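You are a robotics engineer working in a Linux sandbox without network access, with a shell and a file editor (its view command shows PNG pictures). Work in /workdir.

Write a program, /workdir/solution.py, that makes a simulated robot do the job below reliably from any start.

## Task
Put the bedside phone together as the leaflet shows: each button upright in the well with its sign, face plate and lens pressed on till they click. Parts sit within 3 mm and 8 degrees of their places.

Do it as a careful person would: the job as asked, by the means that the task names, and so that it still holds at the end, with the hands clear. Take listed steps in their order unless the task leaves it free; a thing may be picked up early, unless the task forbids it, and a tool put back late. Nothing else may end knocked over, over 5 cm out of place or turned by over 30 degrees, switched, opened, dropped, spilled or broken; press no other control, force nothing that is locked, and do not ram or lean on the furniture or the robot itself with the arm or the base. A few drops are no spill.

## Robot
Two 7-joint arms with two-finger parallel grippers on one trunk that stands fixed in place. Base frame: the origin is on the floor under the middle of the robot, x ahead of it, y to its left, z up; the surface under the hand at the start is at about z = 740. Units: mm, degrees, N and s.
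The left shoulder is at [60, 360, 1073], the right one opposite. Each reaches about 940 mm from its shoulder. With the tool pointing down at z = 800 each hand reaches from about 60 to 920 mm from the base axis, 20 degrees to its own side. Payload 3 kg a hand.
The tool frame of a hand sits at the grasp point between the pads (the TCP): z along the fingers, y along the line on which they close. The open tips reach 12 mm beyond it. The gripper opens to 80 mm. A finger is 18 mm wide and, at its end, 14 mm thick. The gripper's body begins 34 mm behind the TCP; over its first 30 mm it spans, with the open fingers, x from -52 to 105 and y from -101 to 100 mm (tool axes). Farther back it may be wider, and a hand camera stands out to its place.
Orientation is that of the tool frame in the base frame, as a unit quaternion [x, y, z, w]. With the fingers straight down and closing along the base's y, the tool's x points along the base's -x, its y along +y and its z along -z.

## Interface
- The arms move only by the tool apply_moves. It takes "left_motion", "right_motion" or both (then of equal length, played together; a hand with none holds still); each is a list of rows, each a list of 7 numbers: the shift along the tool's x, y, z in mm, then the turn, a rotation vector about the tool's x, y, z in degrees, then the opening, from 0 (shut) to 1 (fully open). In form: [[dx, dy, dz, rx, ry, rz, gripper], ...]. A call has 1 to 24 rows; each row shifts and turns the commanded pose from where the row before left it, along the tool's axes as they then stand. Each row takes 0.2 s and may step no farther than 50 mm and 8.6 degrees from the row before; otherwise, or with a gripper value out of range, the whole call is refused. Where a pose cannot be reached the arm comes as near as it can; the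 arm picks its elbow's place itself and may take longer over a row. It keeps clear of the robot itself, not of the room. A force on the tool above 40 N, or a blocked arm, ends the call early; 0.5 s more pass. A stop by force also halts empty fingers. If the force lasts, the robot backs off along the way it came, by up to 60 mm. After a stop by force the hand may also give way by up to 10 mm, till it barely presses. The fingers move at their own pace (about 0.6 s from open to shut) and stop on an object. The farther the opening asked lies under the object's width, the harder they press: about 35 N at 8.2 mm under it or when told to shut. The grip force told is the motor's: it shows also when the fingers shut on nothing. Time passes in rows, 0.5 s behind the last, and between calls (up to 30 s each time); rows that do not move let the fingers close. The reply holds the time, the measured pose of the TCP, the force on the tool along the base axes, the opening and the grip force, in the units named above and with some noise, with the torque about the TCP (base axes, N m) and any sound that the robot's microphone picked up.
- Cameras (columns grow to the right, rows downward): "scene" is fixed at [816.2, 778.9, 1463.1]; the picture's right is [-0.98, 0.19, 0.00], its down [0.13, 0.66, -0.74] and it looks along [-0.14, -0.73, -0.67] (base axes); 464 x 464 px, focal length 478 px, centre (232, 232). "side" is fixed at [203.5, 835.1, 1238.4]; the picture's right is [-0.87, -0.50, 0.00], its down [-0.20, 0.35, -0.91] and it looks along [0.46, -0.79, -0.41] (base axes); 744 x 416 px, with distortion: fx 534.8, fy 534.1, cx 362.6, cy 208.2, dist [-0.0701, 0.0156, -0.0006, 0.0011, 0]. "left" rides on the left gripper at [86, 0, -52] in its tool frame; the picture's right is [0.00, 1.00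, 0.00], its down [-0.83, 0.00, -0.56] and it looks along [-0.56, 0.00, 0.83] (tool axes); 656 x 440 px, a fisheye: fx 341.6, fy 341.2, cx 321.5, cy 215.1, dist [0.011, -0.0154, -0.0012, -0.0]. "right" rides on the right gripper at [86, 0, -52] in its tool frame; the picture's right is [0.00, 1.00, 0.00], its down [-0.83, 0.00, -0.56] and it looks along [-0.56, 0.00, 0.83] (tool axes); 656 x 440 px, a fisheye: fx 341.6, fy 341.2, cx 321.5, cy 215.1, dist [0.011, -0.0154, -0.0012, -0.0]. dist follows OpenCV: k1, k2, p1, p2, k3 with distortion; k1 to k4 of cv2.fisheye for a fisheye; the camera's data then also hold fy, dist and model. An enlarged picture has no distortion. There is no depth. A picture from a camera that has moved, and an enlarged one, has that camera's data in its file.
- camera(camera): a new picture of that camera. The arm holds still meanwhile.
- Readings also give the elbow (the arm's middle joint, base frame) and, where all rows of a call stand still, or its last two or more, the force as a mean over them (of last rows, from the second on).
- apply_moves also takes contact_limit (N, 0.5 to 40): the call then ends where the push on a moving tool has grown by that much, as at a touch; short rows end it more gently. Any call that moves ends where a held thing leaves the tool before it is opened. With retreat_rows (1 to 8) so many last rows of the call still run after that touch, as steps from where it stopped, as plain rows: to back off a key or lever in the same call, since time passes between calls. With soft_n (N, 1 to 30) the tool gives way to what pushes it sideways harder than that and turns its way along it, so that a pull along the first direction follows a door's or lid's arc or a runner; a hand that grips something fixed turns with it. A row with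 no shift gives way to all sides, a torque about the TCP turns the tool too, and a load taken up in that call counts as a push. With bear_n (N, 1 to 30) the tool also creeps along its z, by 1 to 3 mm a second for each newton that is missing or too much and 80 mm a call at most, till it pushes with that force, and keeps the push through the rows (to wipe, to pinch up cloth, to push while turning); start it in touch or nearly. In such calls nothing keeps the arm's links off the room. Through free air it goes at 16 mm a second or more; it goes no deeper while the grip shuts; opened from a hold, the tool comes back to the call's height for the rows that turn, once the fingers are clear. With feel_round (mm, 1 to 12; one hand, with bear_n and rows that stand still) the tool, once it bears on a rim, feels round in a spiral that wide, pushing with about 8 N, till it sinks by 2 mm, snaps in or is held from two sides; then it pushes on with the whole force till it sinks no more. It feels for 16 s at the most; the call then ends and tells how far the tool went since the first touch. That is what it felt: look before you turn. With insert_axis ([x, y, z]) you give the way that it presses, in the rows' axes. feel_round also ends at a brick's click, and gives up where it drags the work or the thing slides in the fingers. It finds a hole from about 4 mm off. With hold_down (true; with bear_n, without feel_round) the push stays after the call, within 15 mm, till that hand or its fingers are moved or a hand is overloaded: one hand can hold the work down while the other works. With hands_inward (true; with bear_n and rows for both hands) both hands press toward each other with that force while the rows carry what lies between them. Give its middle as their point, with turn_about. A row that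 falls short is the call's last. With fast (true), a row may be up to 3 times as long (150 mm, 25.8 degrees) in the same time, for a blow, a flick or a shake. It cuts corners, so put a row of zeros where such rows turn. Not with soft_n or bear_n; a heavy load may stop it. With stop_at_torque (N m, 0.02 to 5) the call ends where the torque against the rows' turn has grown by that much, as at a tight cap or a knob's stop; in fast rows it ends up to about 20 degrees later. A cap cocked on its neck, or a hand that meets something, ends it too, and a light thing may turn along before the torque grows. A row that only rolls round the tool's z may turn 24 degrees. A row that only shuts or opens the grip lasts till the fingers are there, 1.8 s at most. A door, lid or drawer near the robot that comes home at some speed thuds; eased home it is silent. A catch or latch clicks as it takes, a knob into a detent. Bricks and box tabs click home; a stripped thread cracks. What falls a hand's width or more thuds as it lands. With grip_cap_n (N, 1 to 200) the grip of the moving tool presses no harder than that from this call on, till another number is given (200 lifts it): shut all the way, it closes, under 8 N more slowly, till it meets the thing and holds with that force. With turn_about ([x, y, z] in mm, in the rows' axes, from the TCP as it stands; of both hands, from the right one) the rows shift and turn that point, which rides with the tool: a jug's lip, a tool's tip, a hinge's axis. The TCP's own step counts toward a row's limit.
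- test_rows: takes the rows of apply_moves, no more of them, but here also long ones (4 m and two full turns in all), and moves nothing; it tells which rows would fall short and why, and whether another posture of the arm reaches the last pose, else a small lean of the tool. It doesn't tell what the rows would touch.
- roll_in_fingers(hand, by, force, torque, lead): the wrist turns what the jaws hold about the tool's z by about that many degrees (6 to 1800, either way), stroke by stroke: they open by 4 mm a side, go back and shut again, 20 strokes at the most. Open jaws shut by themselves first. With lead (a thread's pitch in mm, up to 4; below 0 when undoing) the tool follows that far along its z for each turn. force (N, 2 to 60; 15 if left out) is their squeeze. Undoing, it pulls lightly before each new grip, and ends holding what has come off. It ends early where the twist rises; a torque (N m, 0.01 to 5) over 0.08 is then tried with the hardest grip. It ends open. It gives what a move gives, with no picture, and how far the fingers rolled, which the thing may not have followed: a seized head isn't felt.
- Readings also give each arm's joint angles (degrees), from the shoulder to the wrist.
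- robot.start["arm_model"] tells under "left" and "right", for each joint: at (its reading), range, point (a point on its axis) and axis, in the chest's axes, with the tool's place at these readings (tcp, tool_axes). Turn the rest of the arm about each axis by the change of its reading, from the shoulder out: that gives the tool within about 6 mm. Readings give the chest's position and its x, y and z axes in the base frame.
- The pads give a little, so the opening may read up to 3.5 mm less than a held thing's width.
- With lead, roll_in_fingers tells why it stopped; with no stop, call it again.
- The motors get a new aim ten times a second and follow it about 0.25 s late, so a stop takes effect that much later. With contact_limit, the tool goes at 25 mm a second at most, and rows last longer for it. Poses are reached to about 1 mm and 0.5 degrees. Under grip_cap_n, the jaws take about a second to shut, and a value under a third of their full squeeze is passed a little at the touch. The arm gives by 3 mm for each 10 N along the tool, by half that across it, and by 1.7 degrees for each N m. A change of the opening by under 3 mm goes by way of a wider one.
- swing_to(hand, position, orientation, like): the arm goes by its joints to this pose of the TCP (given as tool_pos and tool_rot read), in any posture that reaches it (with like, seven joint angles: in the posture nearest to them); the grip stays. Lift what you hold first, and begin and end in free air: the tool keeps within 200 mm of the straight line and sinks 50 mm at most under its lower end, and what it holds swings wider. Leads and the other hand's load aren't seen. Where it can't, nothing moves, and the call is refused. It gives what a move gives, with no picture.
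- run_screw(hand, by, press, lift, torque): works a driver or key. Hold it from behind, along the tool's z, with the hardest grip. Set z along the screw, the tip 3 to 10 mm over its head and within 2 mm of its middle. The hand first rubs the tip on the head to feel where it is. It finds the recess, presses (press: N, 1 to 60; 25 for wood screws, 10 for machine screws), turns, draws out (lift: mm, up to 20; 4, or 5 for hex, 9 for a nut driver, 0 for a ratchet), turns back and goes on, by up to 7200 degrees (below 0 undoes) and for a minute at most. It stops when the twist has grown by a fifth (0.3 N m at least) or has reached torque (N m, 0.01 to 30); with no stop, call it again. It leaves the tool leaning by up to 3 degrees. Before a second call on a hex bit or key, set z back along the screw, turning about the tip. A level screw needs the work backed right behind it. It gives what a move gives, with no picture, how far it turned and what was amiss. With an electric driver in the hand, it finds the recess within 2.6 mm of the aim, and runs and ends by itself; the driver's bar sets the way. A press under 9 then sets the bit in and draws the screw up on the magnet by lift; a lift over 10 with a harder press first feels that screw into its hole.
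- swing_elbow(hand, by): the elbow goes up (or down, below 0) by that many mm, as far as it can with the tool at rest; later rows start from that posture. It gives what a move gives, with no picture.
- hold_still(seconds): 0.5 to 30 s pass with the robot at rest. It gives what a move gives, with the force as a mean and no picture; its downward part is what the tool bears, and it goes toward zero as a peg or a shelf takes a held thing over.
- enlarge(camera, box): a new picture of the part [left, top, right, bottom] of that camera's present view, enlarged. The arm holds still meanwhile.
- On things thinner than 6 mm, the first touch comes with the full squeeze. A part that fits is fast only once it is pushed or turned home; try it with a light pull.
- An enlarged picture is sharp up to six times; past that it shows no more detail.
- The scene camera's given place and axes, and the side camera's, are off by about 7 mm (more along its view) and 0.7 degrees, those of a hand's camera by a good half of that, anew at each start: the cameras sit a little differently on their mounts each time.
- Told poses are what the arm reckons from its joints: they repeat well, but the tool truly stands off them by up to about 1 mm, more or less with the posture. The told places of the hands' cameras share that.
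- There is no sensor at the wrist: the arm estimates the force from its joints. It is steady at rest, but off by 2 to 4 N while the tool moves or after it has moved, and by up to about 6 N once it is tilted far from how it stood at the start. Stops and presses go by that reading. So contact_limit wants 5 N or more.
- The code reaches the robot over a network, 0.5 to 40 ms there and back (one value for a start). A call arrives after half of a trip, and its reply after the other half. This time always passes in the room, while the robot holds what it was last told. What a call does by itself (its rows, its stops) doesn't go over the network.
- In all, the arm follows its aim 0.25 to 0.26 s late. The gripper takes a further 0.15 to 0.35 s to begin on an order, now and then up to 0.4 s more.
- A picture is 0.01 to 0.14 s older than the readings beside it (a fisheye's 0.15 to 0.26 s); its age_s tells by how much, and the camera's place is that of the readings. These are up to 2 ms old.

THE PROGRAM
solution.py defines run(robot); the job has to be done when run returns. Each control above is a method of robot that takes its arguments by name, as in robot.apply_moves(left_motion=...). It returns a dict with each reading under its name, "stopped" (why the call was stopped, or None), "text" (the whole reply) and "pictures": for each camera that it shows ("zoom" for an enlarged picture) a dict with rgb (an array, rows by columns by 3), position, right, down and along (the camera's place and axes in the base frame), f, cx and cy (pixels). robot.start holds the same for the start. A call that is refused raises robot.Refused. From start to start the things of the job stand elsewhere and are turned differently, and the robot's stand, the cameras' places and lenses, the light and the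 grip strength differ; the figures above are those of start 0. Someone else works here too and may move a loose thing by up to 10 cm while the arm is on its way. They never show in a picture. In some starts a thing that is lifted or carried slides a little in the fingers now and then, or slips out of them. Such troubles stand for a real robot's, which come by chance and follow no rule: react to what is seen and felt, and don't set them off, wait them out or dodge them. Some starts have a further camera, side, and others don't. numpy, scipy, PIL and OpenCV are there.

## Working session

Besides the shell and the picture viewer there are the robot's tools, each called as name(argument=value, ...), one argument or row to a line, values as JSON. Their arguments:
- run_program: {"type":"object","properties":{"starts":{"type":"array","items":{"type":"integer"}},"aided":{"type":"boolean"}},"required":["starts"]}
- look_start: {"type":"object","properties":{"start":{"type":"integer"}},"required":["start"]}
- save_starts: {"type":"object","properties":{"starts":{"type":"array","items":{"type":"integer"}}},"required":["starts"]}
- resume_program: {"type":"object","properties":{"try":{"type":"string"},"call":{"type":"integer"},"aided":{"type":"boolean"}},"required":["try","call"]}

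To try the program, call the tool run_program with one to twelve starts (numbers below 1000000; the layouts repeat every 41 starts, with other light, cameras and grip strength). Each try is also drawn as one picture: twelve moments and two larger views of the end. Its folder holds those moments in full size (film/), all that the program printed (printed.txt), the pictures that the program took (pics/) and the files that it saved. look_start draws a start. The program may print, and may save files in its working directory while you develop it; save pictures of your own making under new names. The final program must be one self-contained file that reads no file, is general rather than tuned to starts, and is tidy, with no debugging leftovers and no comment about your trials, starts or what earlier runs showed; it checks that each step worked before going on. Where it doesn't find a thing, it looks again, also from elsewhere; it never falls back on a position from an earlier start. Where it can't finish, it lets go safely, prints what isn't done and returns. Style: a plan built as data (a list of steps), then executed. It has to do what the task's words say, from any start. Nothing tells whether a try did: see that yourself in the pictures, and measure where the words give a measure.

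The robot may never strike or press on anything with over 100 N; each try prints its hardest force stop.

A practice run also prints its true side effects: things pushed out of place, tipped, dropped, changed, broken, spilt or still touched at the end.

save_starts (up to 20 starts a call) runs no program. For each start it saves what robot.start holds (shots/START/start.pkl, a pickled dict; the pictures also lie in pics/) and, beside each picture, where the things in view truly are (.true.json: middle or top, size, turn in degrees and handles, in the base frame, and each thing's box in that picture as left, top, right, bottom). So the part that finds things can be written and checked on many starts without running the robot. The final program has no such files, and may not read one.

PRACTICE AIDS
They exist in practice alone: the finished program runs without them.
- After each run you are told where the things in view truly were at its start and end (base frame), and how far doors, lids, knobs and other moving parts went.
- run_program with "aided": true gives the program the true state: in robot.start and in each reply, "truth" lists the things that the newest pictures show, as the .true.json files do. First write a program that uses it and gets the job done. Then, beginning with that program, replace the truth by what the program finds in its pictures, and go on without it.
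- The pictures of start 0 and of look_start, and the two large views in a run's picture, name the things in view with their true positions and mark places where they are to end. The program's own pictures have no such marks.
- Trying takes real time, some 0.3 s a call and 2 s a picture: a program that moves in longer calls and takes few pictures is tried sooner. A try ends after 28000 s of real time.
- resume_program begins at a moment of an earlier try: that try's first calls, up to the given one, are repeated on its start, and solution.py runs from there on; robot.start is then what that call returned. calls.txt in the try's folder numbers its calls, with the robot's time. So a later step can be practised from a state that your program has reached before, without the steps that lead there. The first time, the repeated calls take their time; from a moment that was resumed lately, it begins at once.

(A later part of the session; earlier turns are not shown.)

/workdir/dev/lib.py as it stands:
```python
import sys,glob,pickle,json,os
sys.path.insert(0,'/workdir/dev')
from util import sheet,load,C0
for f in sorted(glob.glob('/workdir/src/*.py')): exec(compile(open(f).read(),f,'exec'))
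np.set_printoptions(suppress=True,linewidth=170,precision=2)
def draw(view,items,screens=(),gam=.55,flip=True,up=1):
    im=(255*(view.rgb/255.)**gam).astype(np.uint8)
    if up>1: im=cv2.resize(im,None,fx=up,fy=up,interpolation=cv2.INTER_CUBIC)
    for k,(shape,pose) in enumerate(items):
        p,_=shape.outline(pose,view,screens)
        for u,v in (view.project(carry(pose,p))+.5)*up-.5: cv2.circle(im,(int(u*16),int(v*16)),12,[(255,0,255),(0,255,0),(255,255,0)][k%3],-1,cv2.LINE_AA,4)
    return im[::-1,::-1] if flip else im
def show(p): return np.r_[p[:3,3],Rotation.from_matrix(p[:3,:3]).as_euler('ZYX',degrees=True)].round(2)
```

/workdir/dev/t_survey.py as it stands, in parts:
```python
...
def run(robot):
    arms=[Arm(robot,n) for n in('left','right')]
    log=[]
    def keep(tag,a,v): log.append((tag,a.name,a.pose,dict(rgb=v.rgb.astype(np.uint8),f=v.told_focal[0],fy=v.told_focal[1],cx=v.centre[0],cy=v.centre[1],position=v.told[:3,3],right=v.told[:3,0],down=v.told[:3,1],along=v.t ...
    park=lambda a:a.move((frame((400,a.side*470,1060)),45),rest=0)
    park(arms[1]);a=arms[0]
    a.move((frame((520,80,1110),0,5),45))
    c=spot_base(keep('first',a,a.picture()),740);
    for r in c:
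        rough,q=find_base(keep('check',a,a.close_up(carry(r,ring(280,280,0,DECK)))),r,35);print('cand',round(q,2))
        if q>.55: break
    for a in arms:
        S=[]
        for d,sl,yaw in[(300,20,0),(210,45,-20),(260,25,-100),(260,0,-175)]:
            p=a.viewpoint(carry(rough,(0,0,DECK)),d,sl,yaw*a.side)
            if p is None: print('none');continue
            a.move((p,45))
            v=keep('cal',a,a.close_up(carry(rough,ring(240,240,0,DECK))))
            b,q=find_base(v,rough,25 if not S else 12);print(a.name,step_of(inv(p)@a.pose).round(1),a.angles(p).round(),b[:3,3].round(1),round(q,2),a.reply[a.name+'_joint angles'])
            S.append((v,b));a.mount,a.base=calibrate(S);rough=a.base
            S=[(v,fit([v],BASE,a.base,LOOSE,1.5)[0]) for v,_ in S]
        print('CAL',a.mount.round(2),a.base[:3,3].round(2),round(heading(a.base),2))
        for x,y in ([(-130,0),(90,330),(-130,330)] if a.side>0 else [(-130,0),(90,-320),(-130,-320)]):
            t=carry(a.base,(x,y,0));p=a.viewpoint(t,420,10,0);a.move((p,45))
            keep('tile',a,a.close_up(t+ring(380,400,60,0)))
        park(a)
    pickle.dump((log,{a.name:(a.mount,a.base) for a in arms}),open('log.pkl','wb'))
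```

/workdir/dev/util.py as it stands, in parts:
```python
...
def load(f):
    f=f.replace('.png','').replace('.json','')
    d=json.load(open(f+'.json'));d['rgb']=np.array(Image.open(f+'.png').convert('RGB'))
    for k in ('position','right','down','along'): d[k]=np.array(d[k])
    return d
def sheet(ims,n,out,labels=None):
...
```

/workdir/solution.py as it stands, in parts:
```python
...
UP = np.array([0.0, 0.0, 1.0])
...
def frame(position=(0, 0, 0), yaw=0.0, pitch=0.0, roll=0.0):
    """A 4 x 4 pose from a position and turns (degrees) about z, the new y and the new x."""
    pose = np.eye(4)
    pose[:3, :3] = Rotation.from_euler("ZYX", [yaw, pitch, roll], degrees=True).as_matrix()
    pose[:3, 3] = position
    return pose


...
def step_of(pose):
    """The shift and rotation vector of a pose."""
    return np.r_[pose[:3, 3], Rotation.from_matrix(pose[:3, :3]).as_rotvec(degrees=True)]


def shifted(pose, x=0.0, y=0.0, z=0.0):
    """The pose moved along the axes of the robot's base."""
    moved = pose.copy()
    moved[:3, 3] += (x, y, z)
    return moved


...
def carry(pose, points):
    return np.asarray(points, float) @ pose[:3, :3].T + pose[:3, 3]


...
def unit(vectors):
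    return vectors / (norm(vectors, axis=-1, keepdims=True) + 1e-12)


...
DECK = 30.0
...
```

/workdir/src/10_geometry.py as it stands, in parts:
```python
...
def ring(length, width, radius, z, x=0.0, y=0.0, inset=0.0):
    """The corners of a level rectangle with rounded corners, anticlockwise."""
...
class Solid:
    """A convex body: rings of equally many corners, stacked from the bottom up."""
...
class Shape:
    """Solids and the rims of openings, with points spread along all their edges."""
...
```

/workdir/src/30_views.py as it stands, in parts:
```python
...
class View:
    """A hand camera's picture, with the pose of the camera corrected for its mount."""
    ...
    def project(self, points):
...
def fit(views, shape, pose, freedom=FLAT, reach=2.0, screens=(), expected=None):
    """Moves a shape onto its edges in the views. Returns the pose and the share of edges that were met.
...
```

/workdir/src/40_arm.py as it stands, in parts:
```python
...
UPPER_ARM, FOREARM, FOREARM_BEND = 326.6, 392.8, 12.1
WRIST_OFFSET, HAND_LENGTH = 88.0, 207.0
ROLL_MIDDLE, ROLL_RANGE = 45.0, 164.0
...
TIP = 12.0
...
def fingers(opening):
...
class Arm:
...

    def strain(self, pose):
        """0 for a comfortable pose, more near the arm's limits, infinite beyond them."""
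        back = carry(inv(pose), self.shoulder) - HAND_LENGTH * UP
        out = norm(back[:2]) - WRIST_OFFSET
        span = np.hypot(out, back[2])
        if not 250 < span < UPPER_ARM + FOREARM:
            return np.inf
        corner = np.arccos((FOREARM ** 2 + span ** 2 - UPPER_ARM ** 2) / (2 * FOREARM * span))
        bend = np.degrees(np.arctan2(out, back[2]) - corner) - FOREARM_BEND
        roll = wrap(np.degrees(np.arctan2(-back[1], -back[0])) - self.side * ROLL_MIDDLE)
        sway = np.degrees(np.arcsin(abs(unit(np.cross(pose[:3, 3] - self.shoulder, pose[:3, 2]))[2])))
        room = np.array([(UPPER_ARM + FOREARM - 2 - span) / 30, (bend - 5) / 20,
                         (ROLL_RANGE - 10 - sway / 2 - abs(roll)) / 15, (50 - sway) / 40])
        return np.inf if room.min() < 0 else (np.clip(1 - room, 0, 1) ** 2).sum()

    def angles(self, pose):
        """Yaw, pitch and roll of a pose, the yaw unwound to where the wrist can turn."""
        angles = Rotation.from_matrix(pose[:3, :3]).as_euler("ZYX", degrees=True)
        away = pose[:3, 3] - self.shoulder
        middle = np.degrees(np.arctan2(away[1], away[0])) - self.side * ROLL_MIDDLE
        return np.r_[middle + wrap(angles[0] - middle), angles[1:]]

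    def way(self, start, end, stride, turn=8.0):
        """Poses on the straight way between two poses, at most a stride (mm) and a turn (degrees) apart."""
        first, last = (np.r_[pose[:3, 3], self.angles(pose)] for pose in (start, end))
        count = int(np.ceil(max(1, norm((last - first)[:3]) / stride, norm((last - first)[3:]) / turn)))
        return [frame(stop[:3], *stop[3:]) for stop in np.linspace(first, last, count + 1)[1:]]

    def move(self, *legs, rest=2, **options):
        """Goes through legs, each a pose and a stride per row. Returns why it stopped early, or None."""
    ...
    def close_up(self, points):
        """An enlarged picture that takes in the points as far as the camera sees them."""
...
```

```bash
cd /workdir; python3 - <<'E'
import sys;sys.path.insert(0,'dev')
from lib import *
ims=[]
for s in (2,14,15,10):
    log,cal=pickle.load(open(f'runs/007_start{s}/log.pkl','rb'))
    ims+=[cv2.resize(p['rgb'][::-1,::-1],(320,320),interpolation=cv2.INTER_AREA) for t,h,P,p in log if t=='tile']
    print([(p['rgb'].shape[:2],p['f']) for t,h,P,p in log if t=='tile'])
sheet(ims,6,'pics/a.png')
E
python3 - <<'E'
s=open('/workdir/dev/t_survey.py').read()
s=s.replace("        for x,y in ([","""        a.move((frame(carry(a.base,(-130,0,150))),45))
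        keep('fingers',a,a.close_up(carry(a.pose,fingers(80).corners[fingers(80).corners[:,2]<8]*1.1)))
        t=frame(carry(a.base,(-90,22 if a.side>0 else -88,DECK+TIP+5)))
        if a.strain(t)<1:
            a.grip=0;a.move((shifted(t,z=20),30),(t,10))
            a.move((shifted(t,z=-11),.3),contact_limit=6);print('TOUCH',a.pose[2,3],a.force,a.reply['stopped']);log.append(('touch',a.name,a.pose,a.force))
            a.move((shifted(t,z=100),30));a.grip=80
        for x,y in ([""")
s=s.replace(";print(a.name,step_of(inv(p)@a.pose).round(1),a.angles(p).round(),b[:3,3].round(1),round(q,2),a.reply[a.name+'_joint angles'])",";print(round(q,2),round(norm(step_of(inv(p)@a.pose))),end='; ')")
open('/workdir/dev/t_survey.py','w').write(s)
s=open('/workdir/src/40_arm.py').read()
s=s.replace('''    def strain(self, pose):
        """0 for a comfortable pose, more near the arm's limits, infinite beyond them."""
        back = carry(inv(pose), self.shoulder) - HAND_LENGTH * UP
        out = norm(back[:2]) - WRIST_OFFSET
        span = np.hypot(out, back[2])
''','''    def stretch(self, pose):
        """The shoulder as seen from the wrist: in the hand's axes, how far across them, and how far in all."""
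        back = (self.shoulder - pose[:3, 3]) @ pose[:3, :3] - HAND_LENGTH * UP
        out = norm(back[:2]) - WRIST_OFFSET
        return back, out, np.hypot(out, back[2])

    def strain(self, pose):
        """0 for a comfortable pose, more near the arm's limits, infinite beyond them."""
        back, out, span = self.stretch(pose)
''')
s=s.replace('''        return [frame(stop[:3], *stop[3:]) for stop in np.linspace(first, last, count + 1)[1:]]
''','''        poses = [frame(stop[:3], *stop[3:]) for stop in np.linspace(first, last, count + 1)[1:]]
        longest = max(EASY_SPAN, self.stretch(start)[2], self.stretch(end)[2]) + 0.5
        for pose in poses:
            while (excess := self.stretch(pose)[2] - longest) > 0.01:
                pose[:3, 3] += excess * unit((self.shoulder - pose[:3, 3]) * (1, 1, 0))
        if max(norm((b - a)[:3, 3]) for a, b in zip([start] + poses, poses)) > 1.1 * stride:
            return self.way(start, end, stride, turn * 0.7)
        return poses
''').replace('''"""Poses on the straight way between two poses, at most a stride (mm) and a turn (degrees) apart."""''','''"""Poses from start to end, a stride (mm) and a turn (degrees) apart, drawn in where the arm is too short."""''')
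s=s.replace("WRIST_OFFSET, HAND_LENGTH =","EASY_SPAN = 705.0\nWRIST_OFFSET, HAND_LENGTH =")
open('/workdir/src/40_arm.py','w').write(s)
E
cd /workdir; cat src/*.py dev/t_survey.py > solution.py
```

```text
[((656, 656), np.float64(571.3)), ((656, 656), np.float64(570.2)), ((656, 656), np.float64(568.3)), ((656, 656), np.float64(574.9)), ((656, 656), np.float64(576.3)), ((656, 656), np.float64(574.0))]
[((656, 656), np.float64(577.1)), ((656, 656), np.float64(574.9)), ((656, 656), np.float64(577.4)), ((656, 656), np.float64(572.4)), ((656, 656), np.float64(569.4)), ((656, 656), np.float64(572.4))]
[((656, 656), np.float64(573.8)), ((656, 656), np.float64(580.1)), ((656, 656), np.float64(572.6)), ((656, 656), np.float64(568.9)), ((656, 656), np.float64(590.1)), ((656, 656), np.float64(578.8))]
[((656, 656), np.float64(565.6)), ((656, 656), np.float64(563.4)), ((656, 656), np.float64(563.7)), ((656, 656), np.float64(568.5)), ((656, 656), np.float64(566.9)), ((656, 656), np.float64(565.2))]
```

View /workdir/pics/a.png

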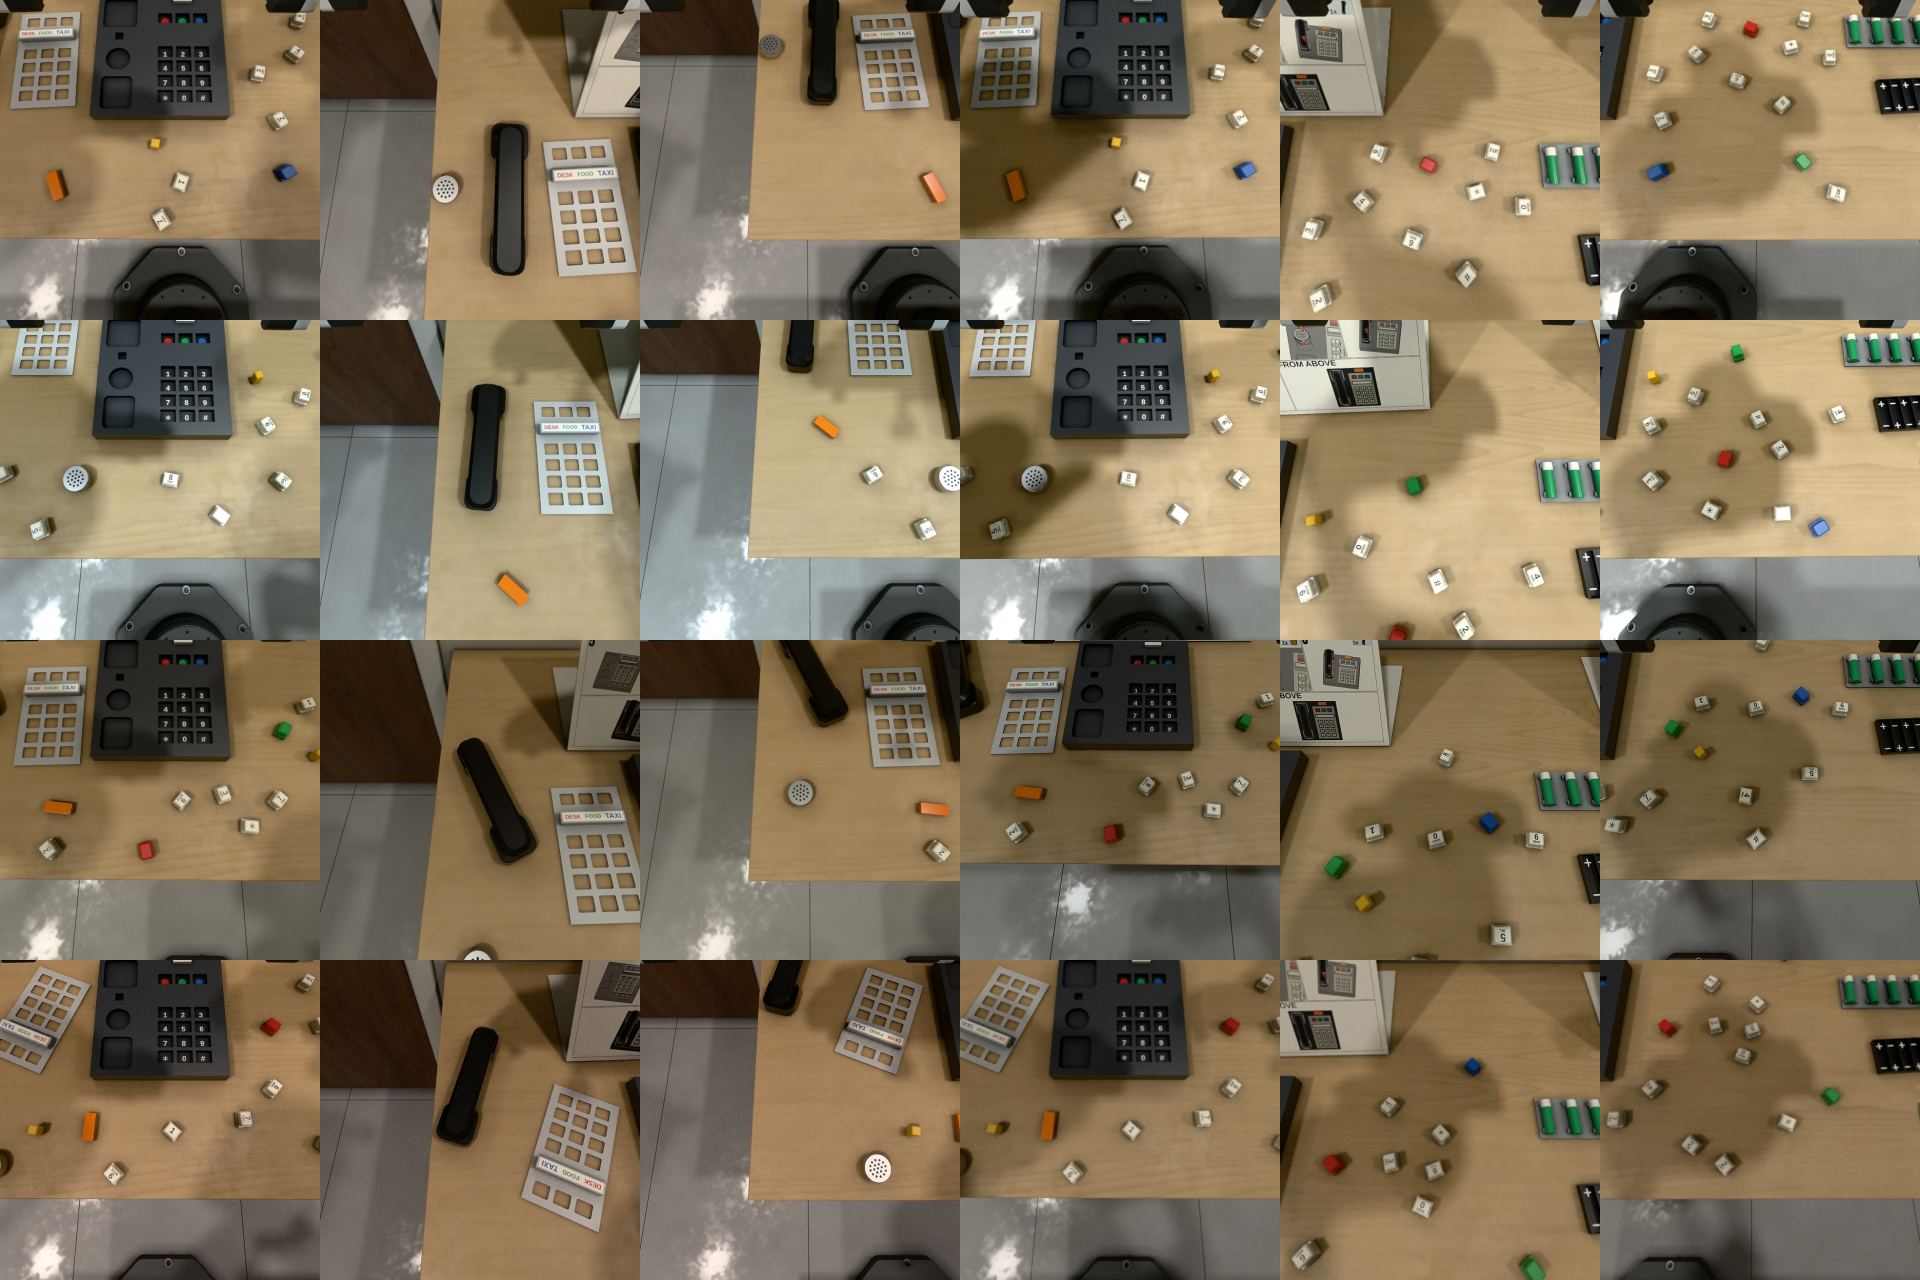

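run_program(
  starts=[1,5,9,12,19],
  aided=true,
)

```text
start 1: the program ran to its end; ended at 75 s after 46 calls; force stops 0; side effects: none; picture: runs/008_start1/film.png
truly, at the start (base frame, mm): one button middle [523.0, -199.0, 751.0], turned 26.0 degrees; two button middle [616.0, -290.0, 751.0], turned -46.0 degrees; three button middle [815.0, -274.0, 751.0], turned 54.0 degrees; four button middle [510.0, -111.0, 751.0], turned 74.0 degrees; five button middle [583.0, -80.0, 751.0], turned 161.0 degrees; six button middle [495.0, -256.0, 751.0], turned 53.0 degrees; seven button middle [466.0, -207.0, 751.0], turned -148.0 degrees; eight button middle [452.0, -41.0, 751.0], turned 153.0 degrees; nine button middle [670.0, -237.0, 751.0], turned 16.0 degrees; star button middle [664.0, -183.0, 751.0], turned -11.0 degrees; zero button middle [425.0, -101.0, 751.0], turned 50.0 degrees; hash button middle [431.0, -252.0, 751.0], turned -136.0 degrees; red service button middle [445.0, 171.0, 751.0], turned -7.0 degrees; green service button middle [648.0, -125.0, 751.0], turned -59.0 degrees; blue service button middle [564.0, -293.0, 751.0], turned -123.0 degrees; hook plunger middle [488.0, 178.0, 752.0], turned 161.0 degrees
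truly, at the end (base frame, mm): one button middle [523.0, -199.0, 751.0], turned 26.0 degrees; two button middle [616.0, -290.0, 751.0], turned -46.0 degrees; three button middle [815.0, -274.0, 751.0], turned 54.0 degrees; four button middle [510.0, -111.0, 751.0], turned 74.0 degrees; five button middle [583.0, -80.0, 751.0], turned 161.0 degrees; six button middle [495.0, -256.0, 751.0], turned 53.0 degrees; seven button middle [466.0, -207.0, 751.0], turned -148.0 degrees; eight button middle [452.0, -41.0, 751.0], turned 153.0 degrees; nine button middle [670.0, -237.0, 751.0], turned 16.0 degrees; star button middle [664.0, -183.0, 751.0], turned -11.0 degrees; zero button middle [425.0, -101.0, 751.0], turned 50.0 degrees; hash button middle [431.0, -252.0, 751.0], turned -136.0 degrees; red service button middle [445.0, 171.0, 751.0], turned -7.0 degrees; green service button middle [648.0, -125.0, 751.0], turned -59.0 degrees; blue service button middle [564.0, -293.0, 751.0], turned -123.0 degrees; hook plunger middle [488.0, 178.0, 752.0], turned 161.0 degrees
cand 0.81
0.83 0; 0.75 1; 0.72 1; 0.79 0; CAL [-1.29 -2.16  2.74 -0.15  0.27 -0.4  -0.17] [624.76  69.3  738.7 ] 0.28
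TOUCH 781.7 [0.  1.3 1.6] stopped in row 21 (left hand): the force on the tool changed by as much as was asked; the commanded pose now lies on the row's line, as far along as the tool got
0.88 2; 0.81 1; 0.75 1; 0.83 1; CAL [ 4.71  4.36  3.22  0.11 -0.1   0.24 -0.08] [624.69  70.74 740.81] -0.22
TOUCH 782.2 [ 1.1 -0.6  1.8] stopped in row 24 (right hand): the force on the tool changed by as much as was asked; the commanded pose now lies on the row's line, as far along as the tool got

start 5: the program ran to its end; ended at 79 s after 47 calls; force stops 0; side effects: none; picture: runs/008_start5/film.png
truly, at the start (base frame, mm): one button middle [667.0, -326.0, 751.0], turned 7.0 degrees; two button middle [920.0, -243.0, 751.0], turned -72.0 degrees; three button middle [543.0, -145.0, 751.0], turned -102.0 degrees; four button middle [616.0, -113.0, 751.0], turned 34.0 degrees; five button middle [577.0, 130.0, 751.0], turned 29.0 degrees; six button middle [644.0, -260.0, 751.0], turned 32.0 degrees; seven button middle [704.0, -453.0, 751.0], turned -160.0 degrees; eight button middle [779.0, -251.0, 751.0], turned 70.0 degrees; nine button middle [790.0, -162.0, 751.0], turned -65.0 degrees; star button middle [670.0, -123.0, 751.0], turned -141.0 degrees; zero button middle [608.0, -336.0, 751.0], turned -33.0 degrees; hash button middle [609.0, -209.0, 751.0], turned 49.0 degrees; red service button middle [552.0, -61.0, 751.0], turned -77.0 degrees; green service button middle [848.0, -152.0, 751.0], turned 156.0 degrees; blue service button middle [828.0, -273.0, 751.0], turned -106.0 degrees; hook plunger middle [573.0, 266.0, 752.0], turned -25.0 degrees
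truly, at the end (base frame, mm): one button middle [667.0, -326.0, 751.0], turned 7.0 degrees; two button middle [920.0, -243.0, 751.0], turned -72.0 degrees; three button middle [543.0, -145.0, 751.0], turned -102.0 degrees; four button middle [616.0, -113.0, 751.0], turned 34.0 degrees; five button middle [577.0, 130.0, 751.0], turned 29.0 degrees; six button middle [644.0, -260.0, 751.0], turned 32.0 degrees; seven button middle [704.0, -453.0, 751.0], turned -160.0 degrees; eight button middle [779.0, -251.0, 751.0], turned 70.0 degrees; nine button middle [790.0, -162.0, 751.0], turned -65.0 degrees; star button middle [670.0, -123.0, 751.0], turned -141.0 degrees; zero button middle [608.0, -336.0, 751.0], turned -33.0 degrees; hash button middle [609.0, -209.0, 751.0], turned 49.0 degrees; red service button middle [552.0, -61.0, 751.0], turned -77.0 degrees; green service button middle [848.0, -152.0, 751.0], turned 156.0 degrees; blue service button middle [828.0, -273.0, 751.0], turned -106.0 degrees; hook plunger middle [573.0, 266.0, 752.0], turned -25.0 degrees
cand 0.84
0.86 1; 0.76 0; 0.78 0; 0.81 0; CAL [-0.49  4.69 -1.38  0.02 -0.1  -0.05 -0.07] [775.46  19.96 738.88] 0.26
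TOUCH 781.8 [1.7 0.5 1.8] stopped in row 21 (left hand): the force on the tool changed by as much as was asked; the commanded pose now lies on the row's line, as far along as the tool got
0.86 1; 0.77 1; 0.79 1; 0.81 1; CAL [-0.36  2.46 -2.16  0.09 -0.18 -0.55  0.07] [774.58  20.36 740.12] 0.41
TOUCH 781.9 [-0.5 -0.5  0.4] stopped in row 11 (right hand): the force on the tool changed by as much as was asked; the commanded pose now lies on the row's line, as far along as the tool got

start 9: the program ran to its end; ended at 78 s after 46 calls; force stops 0; side effects: none; picture: runs/008_start9/film.png
truly, at the start (base frame, mm): one button middle [657.0, -168.0, 751.0], turned -128.0 degrees; two button middle [549.0, 13.0, 751.0], turned -110.0 degrees; three button middle [704.0, -136.0, 751.0], turned 50.0 degrees; four button middle [624.0, 70.0, 751.0], turned 106.0 degrees; five button middle [701.0, -236.0, 751.0], turned -95.0 degrees; six button middle [609.0, 131.0, 751.0], turned -120.0 degrees; seven button middle [609.0, -117.0, 751.0], turned 14.0 degrees; eight button middle [638.0, -239.0, 751.0], turned 168.0 degrees; nine button middle [641.0, 217.0, 751.0], turned 154.0 degrees; star button middle [812.0, -69.0, 751.0], turned -102.0 degrees; zero button middle [541.0, 106.0, 751.0], turned 69.0 degrees; hash button middle [853.0, -257.0, 751.0], turned -69.0 degrees; red service button middle [663.0, -7.0, 751.0], turned 4.0 degrees; green service button middle [642.0, 269.0, 751.0], turned -5.0 degrees; blue service button middle [580.0, -305.0, 751.0], turned 16.0 degrees; hook plunger middle [559.0, 254.0, 752.0], turned 128.0 degrees
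truly, at the end (base frame, mm): one button middle [657.0, -168.0, 751.0], turned -128.0 degrees; two button middle [549.0, 13.0, 751.0], turned -110.0 degrees; three button middle [704.0, -136.0, 751.0], turned 50.0 degrees; four button middle [624.0, 70.0, 751.0], turned 106.0 degrees; five button middle [701.0, -236.0, 751.0], turned -95.0 degrees; six button middle [609.0, 131.0, 751.0], turned -120.0 degrees; seven button middle [609.0, -117.0, 751.0], turned 14.0 degrees; eight button middle [638.0, -239.0, 751.0], turned 168.0 degrees; nine button middle [641.0, 217.0, 751.0], turned 154.0 degrees; star button middle [812.0, -69.0, 751.0], turned -102.0 degrees; zero button middle [541.0, 106.0, 751.0], turned 69.0 degrees; hash button middle [853.0, -257.0, 751.0], turned -69.0 degrees; red service button middle [663.0, -7.0, 751.0], turned 4.0 degrees; green service button middle [642.0, 269.0, 751.0], turned -5.0 degrees; blue service button middle [580.0, -305.0, 751.0], turned 16.0 degrees; hook plunger middle [559.0, 254.0, 752.0], turned 128.0 degrees
cand 0.83
0.84 1; 0.78 0; 0.75 1; 0.8 1; CAL [ 1.53 -2.57 -7.16 -0.12 -0.26 -0.33  0.38] [774.97 120.54 739.3 ] -0.04
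TOUCH 782.7 [-0.1  0.9 -0.3] stopped in row 23 (left hand): the force on the tool changed by as much as was asked; the commanded pose now lies on the row's line, as far along as the tool got
0.88 2; 0.83 1; 0.83 1; 0.81 0; CAL [ 2.49  2.34 -4.26  0.02  0.15  0.17  0.19] [773.68 120.26 739.73] -0.23
TOUCH 782.1 [0.3 0.  1.8] stopped in row 23 (right hand): the force on the tool changed by as much as was asked; the commanded pose now lies on the row's line, as far along as the tool got

start 12: the program ran to its end; ended at 77 s after 47 calls; force stops 0; side effects: none; picture: runs/008_start12/film.png
truly, at the start (base frame, mm): one button middle [508.0, -4.0, 751.0], turned -90.0 degrees; two button middle [695.0, -193.0, 751.0], turned 18.0 degrees; three button middle [534.0, -202.0, 751.0], turned -166.0 degrees; four button middle [453.0, -281.0, 751.0], turned 53.0 degrees; five button middle [730.0, -432.0, 751.0], turned -180.0 degrees; six button middle [612.0, -330.0, 751.0], turned 50.0 degrees; seven button middle [605.0, -279.0, 751.0], turned 104.0 degrees; eight button middle [751.0, -263.0, 751.0], turned -79.0 degrees; nine button middle [750.0, -339.0, 751.0], turned -34.0 degrees; star button middle [652.0, -225.0, 751.0], turned 19.0 degrees; zero button middle [485.0, 37.0, 751.0], turned 62.0 degrees; hash button middle [525.0, -160.0, 751.0], turned -114.0 degrees; red service button middle [543.0, -481.0, 751.0], turned 90.0 degrees; green service button middle [517.0, -61.0, 751.0], turned -124.0 degrees; blue service button middle [580.0, -424.0, 751.0], turned -11.0 degrees; hook plunger middle [590.0, -199.0, 752.0], turned -19.0 degrees
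truly, at the end (base frame, mm): one button middle [508.0, -4.0, 751.0], turned -90.0 degrees; two button middle [695.0, -193.0, 751.0], turned 18.0 degrees; three button middle [534.0, -202.0, 751.0], turned -166.0 degrees; four button middle [453.0, -281.0, 751.0], turned 53.0 degrees; five button middle [730.0, -432.0, 751.0], turned -180.0 degrees; six button middle [612.0, -330.0, 751.0], turned 50.0 degrees; seven button middle [605.0, -279.0, 751.0], turned 104.0 degrees; eight button middle [751.0, -263.0, 751.0], turned -79.0 degrees; nine button middle [750.0, -339.0, 751.0], turned -34.0 degrees; star button middle [652.0, -225.0, 751.0], turned 19.0 degrees; zero button middle [485.0, 37.0, 751.0], turned 62.0 degrees; hash button middle [525.0, -160.0, 751.0], turned -114.0 degrees; red service button middle [543.0, -481.0, 751.0], turned 90.0 degrees; green service button middle [517.0, -61.0, 751.0], turned -124.0 degrees; blue service button middle [580.0, -424.0, 751.0], turned -11.0 degrees; hook plunger middle [590.0, -199.0, 752.0], turned -19.0 degrees
cand 0.77
0.84 1; 0.79 0; 0.75 1; 0.8 1; CAL [ 3.58 -3.05  6.11 -0.04 -0.08  0.5  -0.21] [674.98 -29.08 738.22] -0.66
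TOUCH 781.8 [-1.   0.   0.5] stopped in row 19 (left hand): the force on the tool changed by as much as was asked; the commanded pose now lies on the row's line, as far along as the tool got
0.78 2; 0.72 1; 0.7 1; 0.75 1; CAL [ 0.2  -3.15  0.64  0.13  0.4   0.15  0.05] [675.37 -30.6  739.98] -0.09
TOUCH 782.3 [-1.2  1.5 -0.4] stopped in row 10 (right hand): the force on the tool changed by as much as was asked; the commanded pose now lies on the row's line, as far along as the tool got

start 19: the program ran to its end; ended at 74 s after 46 calls; force stops 0; side effects: none; picture: runs/008_start19/film.png
truly, at the start (base frame, mm): one button middle [781.0, -133.0, 751.0], turned 40.0 degrees; two button middle [599.0, -352.0, 751.0], turned 180.0 degrees; three button middle [536.0, -2.0, 751.0], turned 170.0 degrees; four button middle [588.0, -160.0, 751.0], turned -132.0 degrees; five button middle [644.0, -413.0, 751.0], turned 116.0 degrees; six button middle [556.0, -102.0, 751.0], turned 30.0 degrees; seven button middle [652.0, -204.0, 751.0], turned -67.0 degrees; eight button middle [866.0, -217.0, 751.0], turned -148.0 degrees; nine button middle [800.0, -205.0, 751.0], turned -157.0 degrees; star button middle [690.0, -118.0, 751.0], turned -177.0 degrees; zero button middle [579.0, -217.0, 751.0], turned -31.0 degrees; hash button middle [728.0, -172.0, 751.0], turned -97.0 degrees; red service button middle [761.0, -292.0, 751.0], turned 120.0 degrees; green service button middle [626.0, 262.0, 751.0], turned 93.0 degrees; blue service button middle [554.0, -54.0, 751.0], turned 42.0 degrees; hook plunger middle [629.0, 199.0, 752.0], turned -175.0 degrees
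truly, at the end (base frame, mm): one button middle [781.0, -133.0, 751.0], turned 40.0 degrees; two button middle [599.0, -352.0, 751.0], turned 180.0 degrees; three button middle [536.0, -2.0, 751.0], turned 170.0 degrees; four button middle [588.0, -160.0, 751.0], turned -132.0 degrees; five button middle [644.0, -413.0, 751.0], turned 116.0 degrees; six button middle [556.0, -102.0, 751.0], turned 30.0 degrees; seven button middle [652.0, -204.0, 751.0], turned -67.0 degrees; eight button middle [866.0, -217.0, 751.0], turned -148.0 degrees; nine button middle [800.0, -205.0, 751.0], turned -157.0 degrees; star button middle [690.0, -118.0, 751.0], turned -177.0 degrees; zero button middle [579.0, -217.0, 751.0], turned -31.0 degrees; hash button middle [728.0, -172.0, 751.0], turned -97.0 degrees; red service button middle [761.0, -292.0, 751.0], turned 120.0 degrees; green service button middle [626.0, 262.0, 751.0], turned 93.0 degrees; blue service button middle [554.0, -54.0, 751.0], turned 42.0 degrees; hook plunger middle [629.0, 199.0, 752.0], turned -175.0 degrees
cand 0.79
0.86 1; 0.78 1; 0.76 1; 0.8 0; CAL [-1.96 -4.41  7.11  0.08  0.15  0.34  0.  ] [724.8   20.25 737.88] 0.17
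TOUCH 781.9 [-0.2  1.1  2. ] stopped in row 16 (left hand): the force on the tool changed by as much as was asked; the commanded pose now lies on the row's line, as far along as the tool got
0.83 2; 0.73 1; 0.68 1; 0.78 1; CAL [ 1.68 -0.24  2.95 -0.16  0.09 -0.03  0.15] [725.62  18.78 740.18] -0.38
TOUCH 781.8 [-2.2 -0.7  1.7] stopped in row 23 (right hand): the force on the tool changed by as much as was asked; the commanded pose now lies on the row's line, as far along as the tool got
```

```bash
cd /workdir; cat > dev/m3.py <<'E'
from lib import *
def tips(op,hw=8.75,top=5.8,ch=-9.4,bot=-12.2,bw=5.6,th=9.0):
    return Shape([Solid(*(ring(2*w,th,0,z,0,s*(op+th)/2) for w,z in((bw,bot),(hw,ch),(hw,top)))) for s in(-1,1)],spacing=.5)
ims=[];R=[]
for s in (1,5,9,12,19):
    log,cal=pickle.load(open(f'runs/008_start{s}/log.pkl','rb'))
    for t,h,P,p in log:
        if t!='fingers': continue
        v=View(p,cal[h][0]);sh=tips(80)
        f,q=fit([v],sh,P,(5,5,5,1,0,1),2.0)
        d=step_of(inv(P)@f);tz=[x for x in log if x[0]=='touch' and x[1]==h][0][2][2,3]
        print(s,h,d,round(q,2),'calz',cal[h][1][2,3].round(1),'corrected',(cal[h][1][2,3]-d[2]).round(1),'touch',round(tz-42.2,1),v.rgb.shape);R.append(d)
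        if len(ims)<2:
            im=draw(v,[(sh,f)],up=3,gam=.45,flip=False);c=int(v.project(P[:3,3])[1]*3);ims.append(im[c-300:c+400][::-1,::-1])
print(np.mean(R,0));sheet(ims[:1],1,'pics/a.png')
E
python3 dev/m3.py
```

```text
1 left [-0.05 -0.65 -0.45 -0.11  0.   -0.33] 0.39 calz 738.7 corrected 739.1 touch 739.5 (656, 656, 3)
1 right [ 0.23  1.07  0.6  -0.43  0.   -0.71] 0.46 calz 740.8 corrected 740.2 touch 740.0 (656, 656, 3)
5 left [ 1.43 -0.81 -0.65  0.15 -0.    0.34] 0.44 calz 738.9 corrected 739.5 touch 739.6 (656, 656, 3)
5 right [-0.45  0.17  0.83 -0.21 -0.    0.35] 0.45 calz 740.1 corrected 739.3 touch 739.7 (656, 656, 3)
9 left [-0.51  0.45 -0.51  0.19 -0.    0.2 ] 0.44 calz 739.3 corrected 739.8 touch 740.5 (656, 656, 3)
9 right [-1.55 -0.1  -0.25  0.14 -0.   -0.1 ] 0.45 calz 739.7 corrected 740.0 touch 739.9 (656, 656, 3)
12 left [-0.28  0.55 -1.18  0.52 -0.01  0.04] 0.39 calz 738.2 corrected 739.4 touch 739.6 (656, 656, 3)
12 right [-0.75 -0.84  0.36  0.07  0.   -0.08] 0.36 calz 740.0 corrected 739.6 touch 740.1 (656, 656, 3)
19 left [-1.41 -0.12 -0.69 -0.01  0.    0.9 ] 0.3 calz 737.9 corrected 738.6 touch 739.7 (656, 656, 3)
19 right [-0.32 -0.33  1.1  -0.34  0.   -0.64] 0.38 calz 740.2 corrected 739.1 touch 739.6 (656, 656, 3)
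[-0.37 -0.06 -0.08 -0.   -0.   -0.  ]
```

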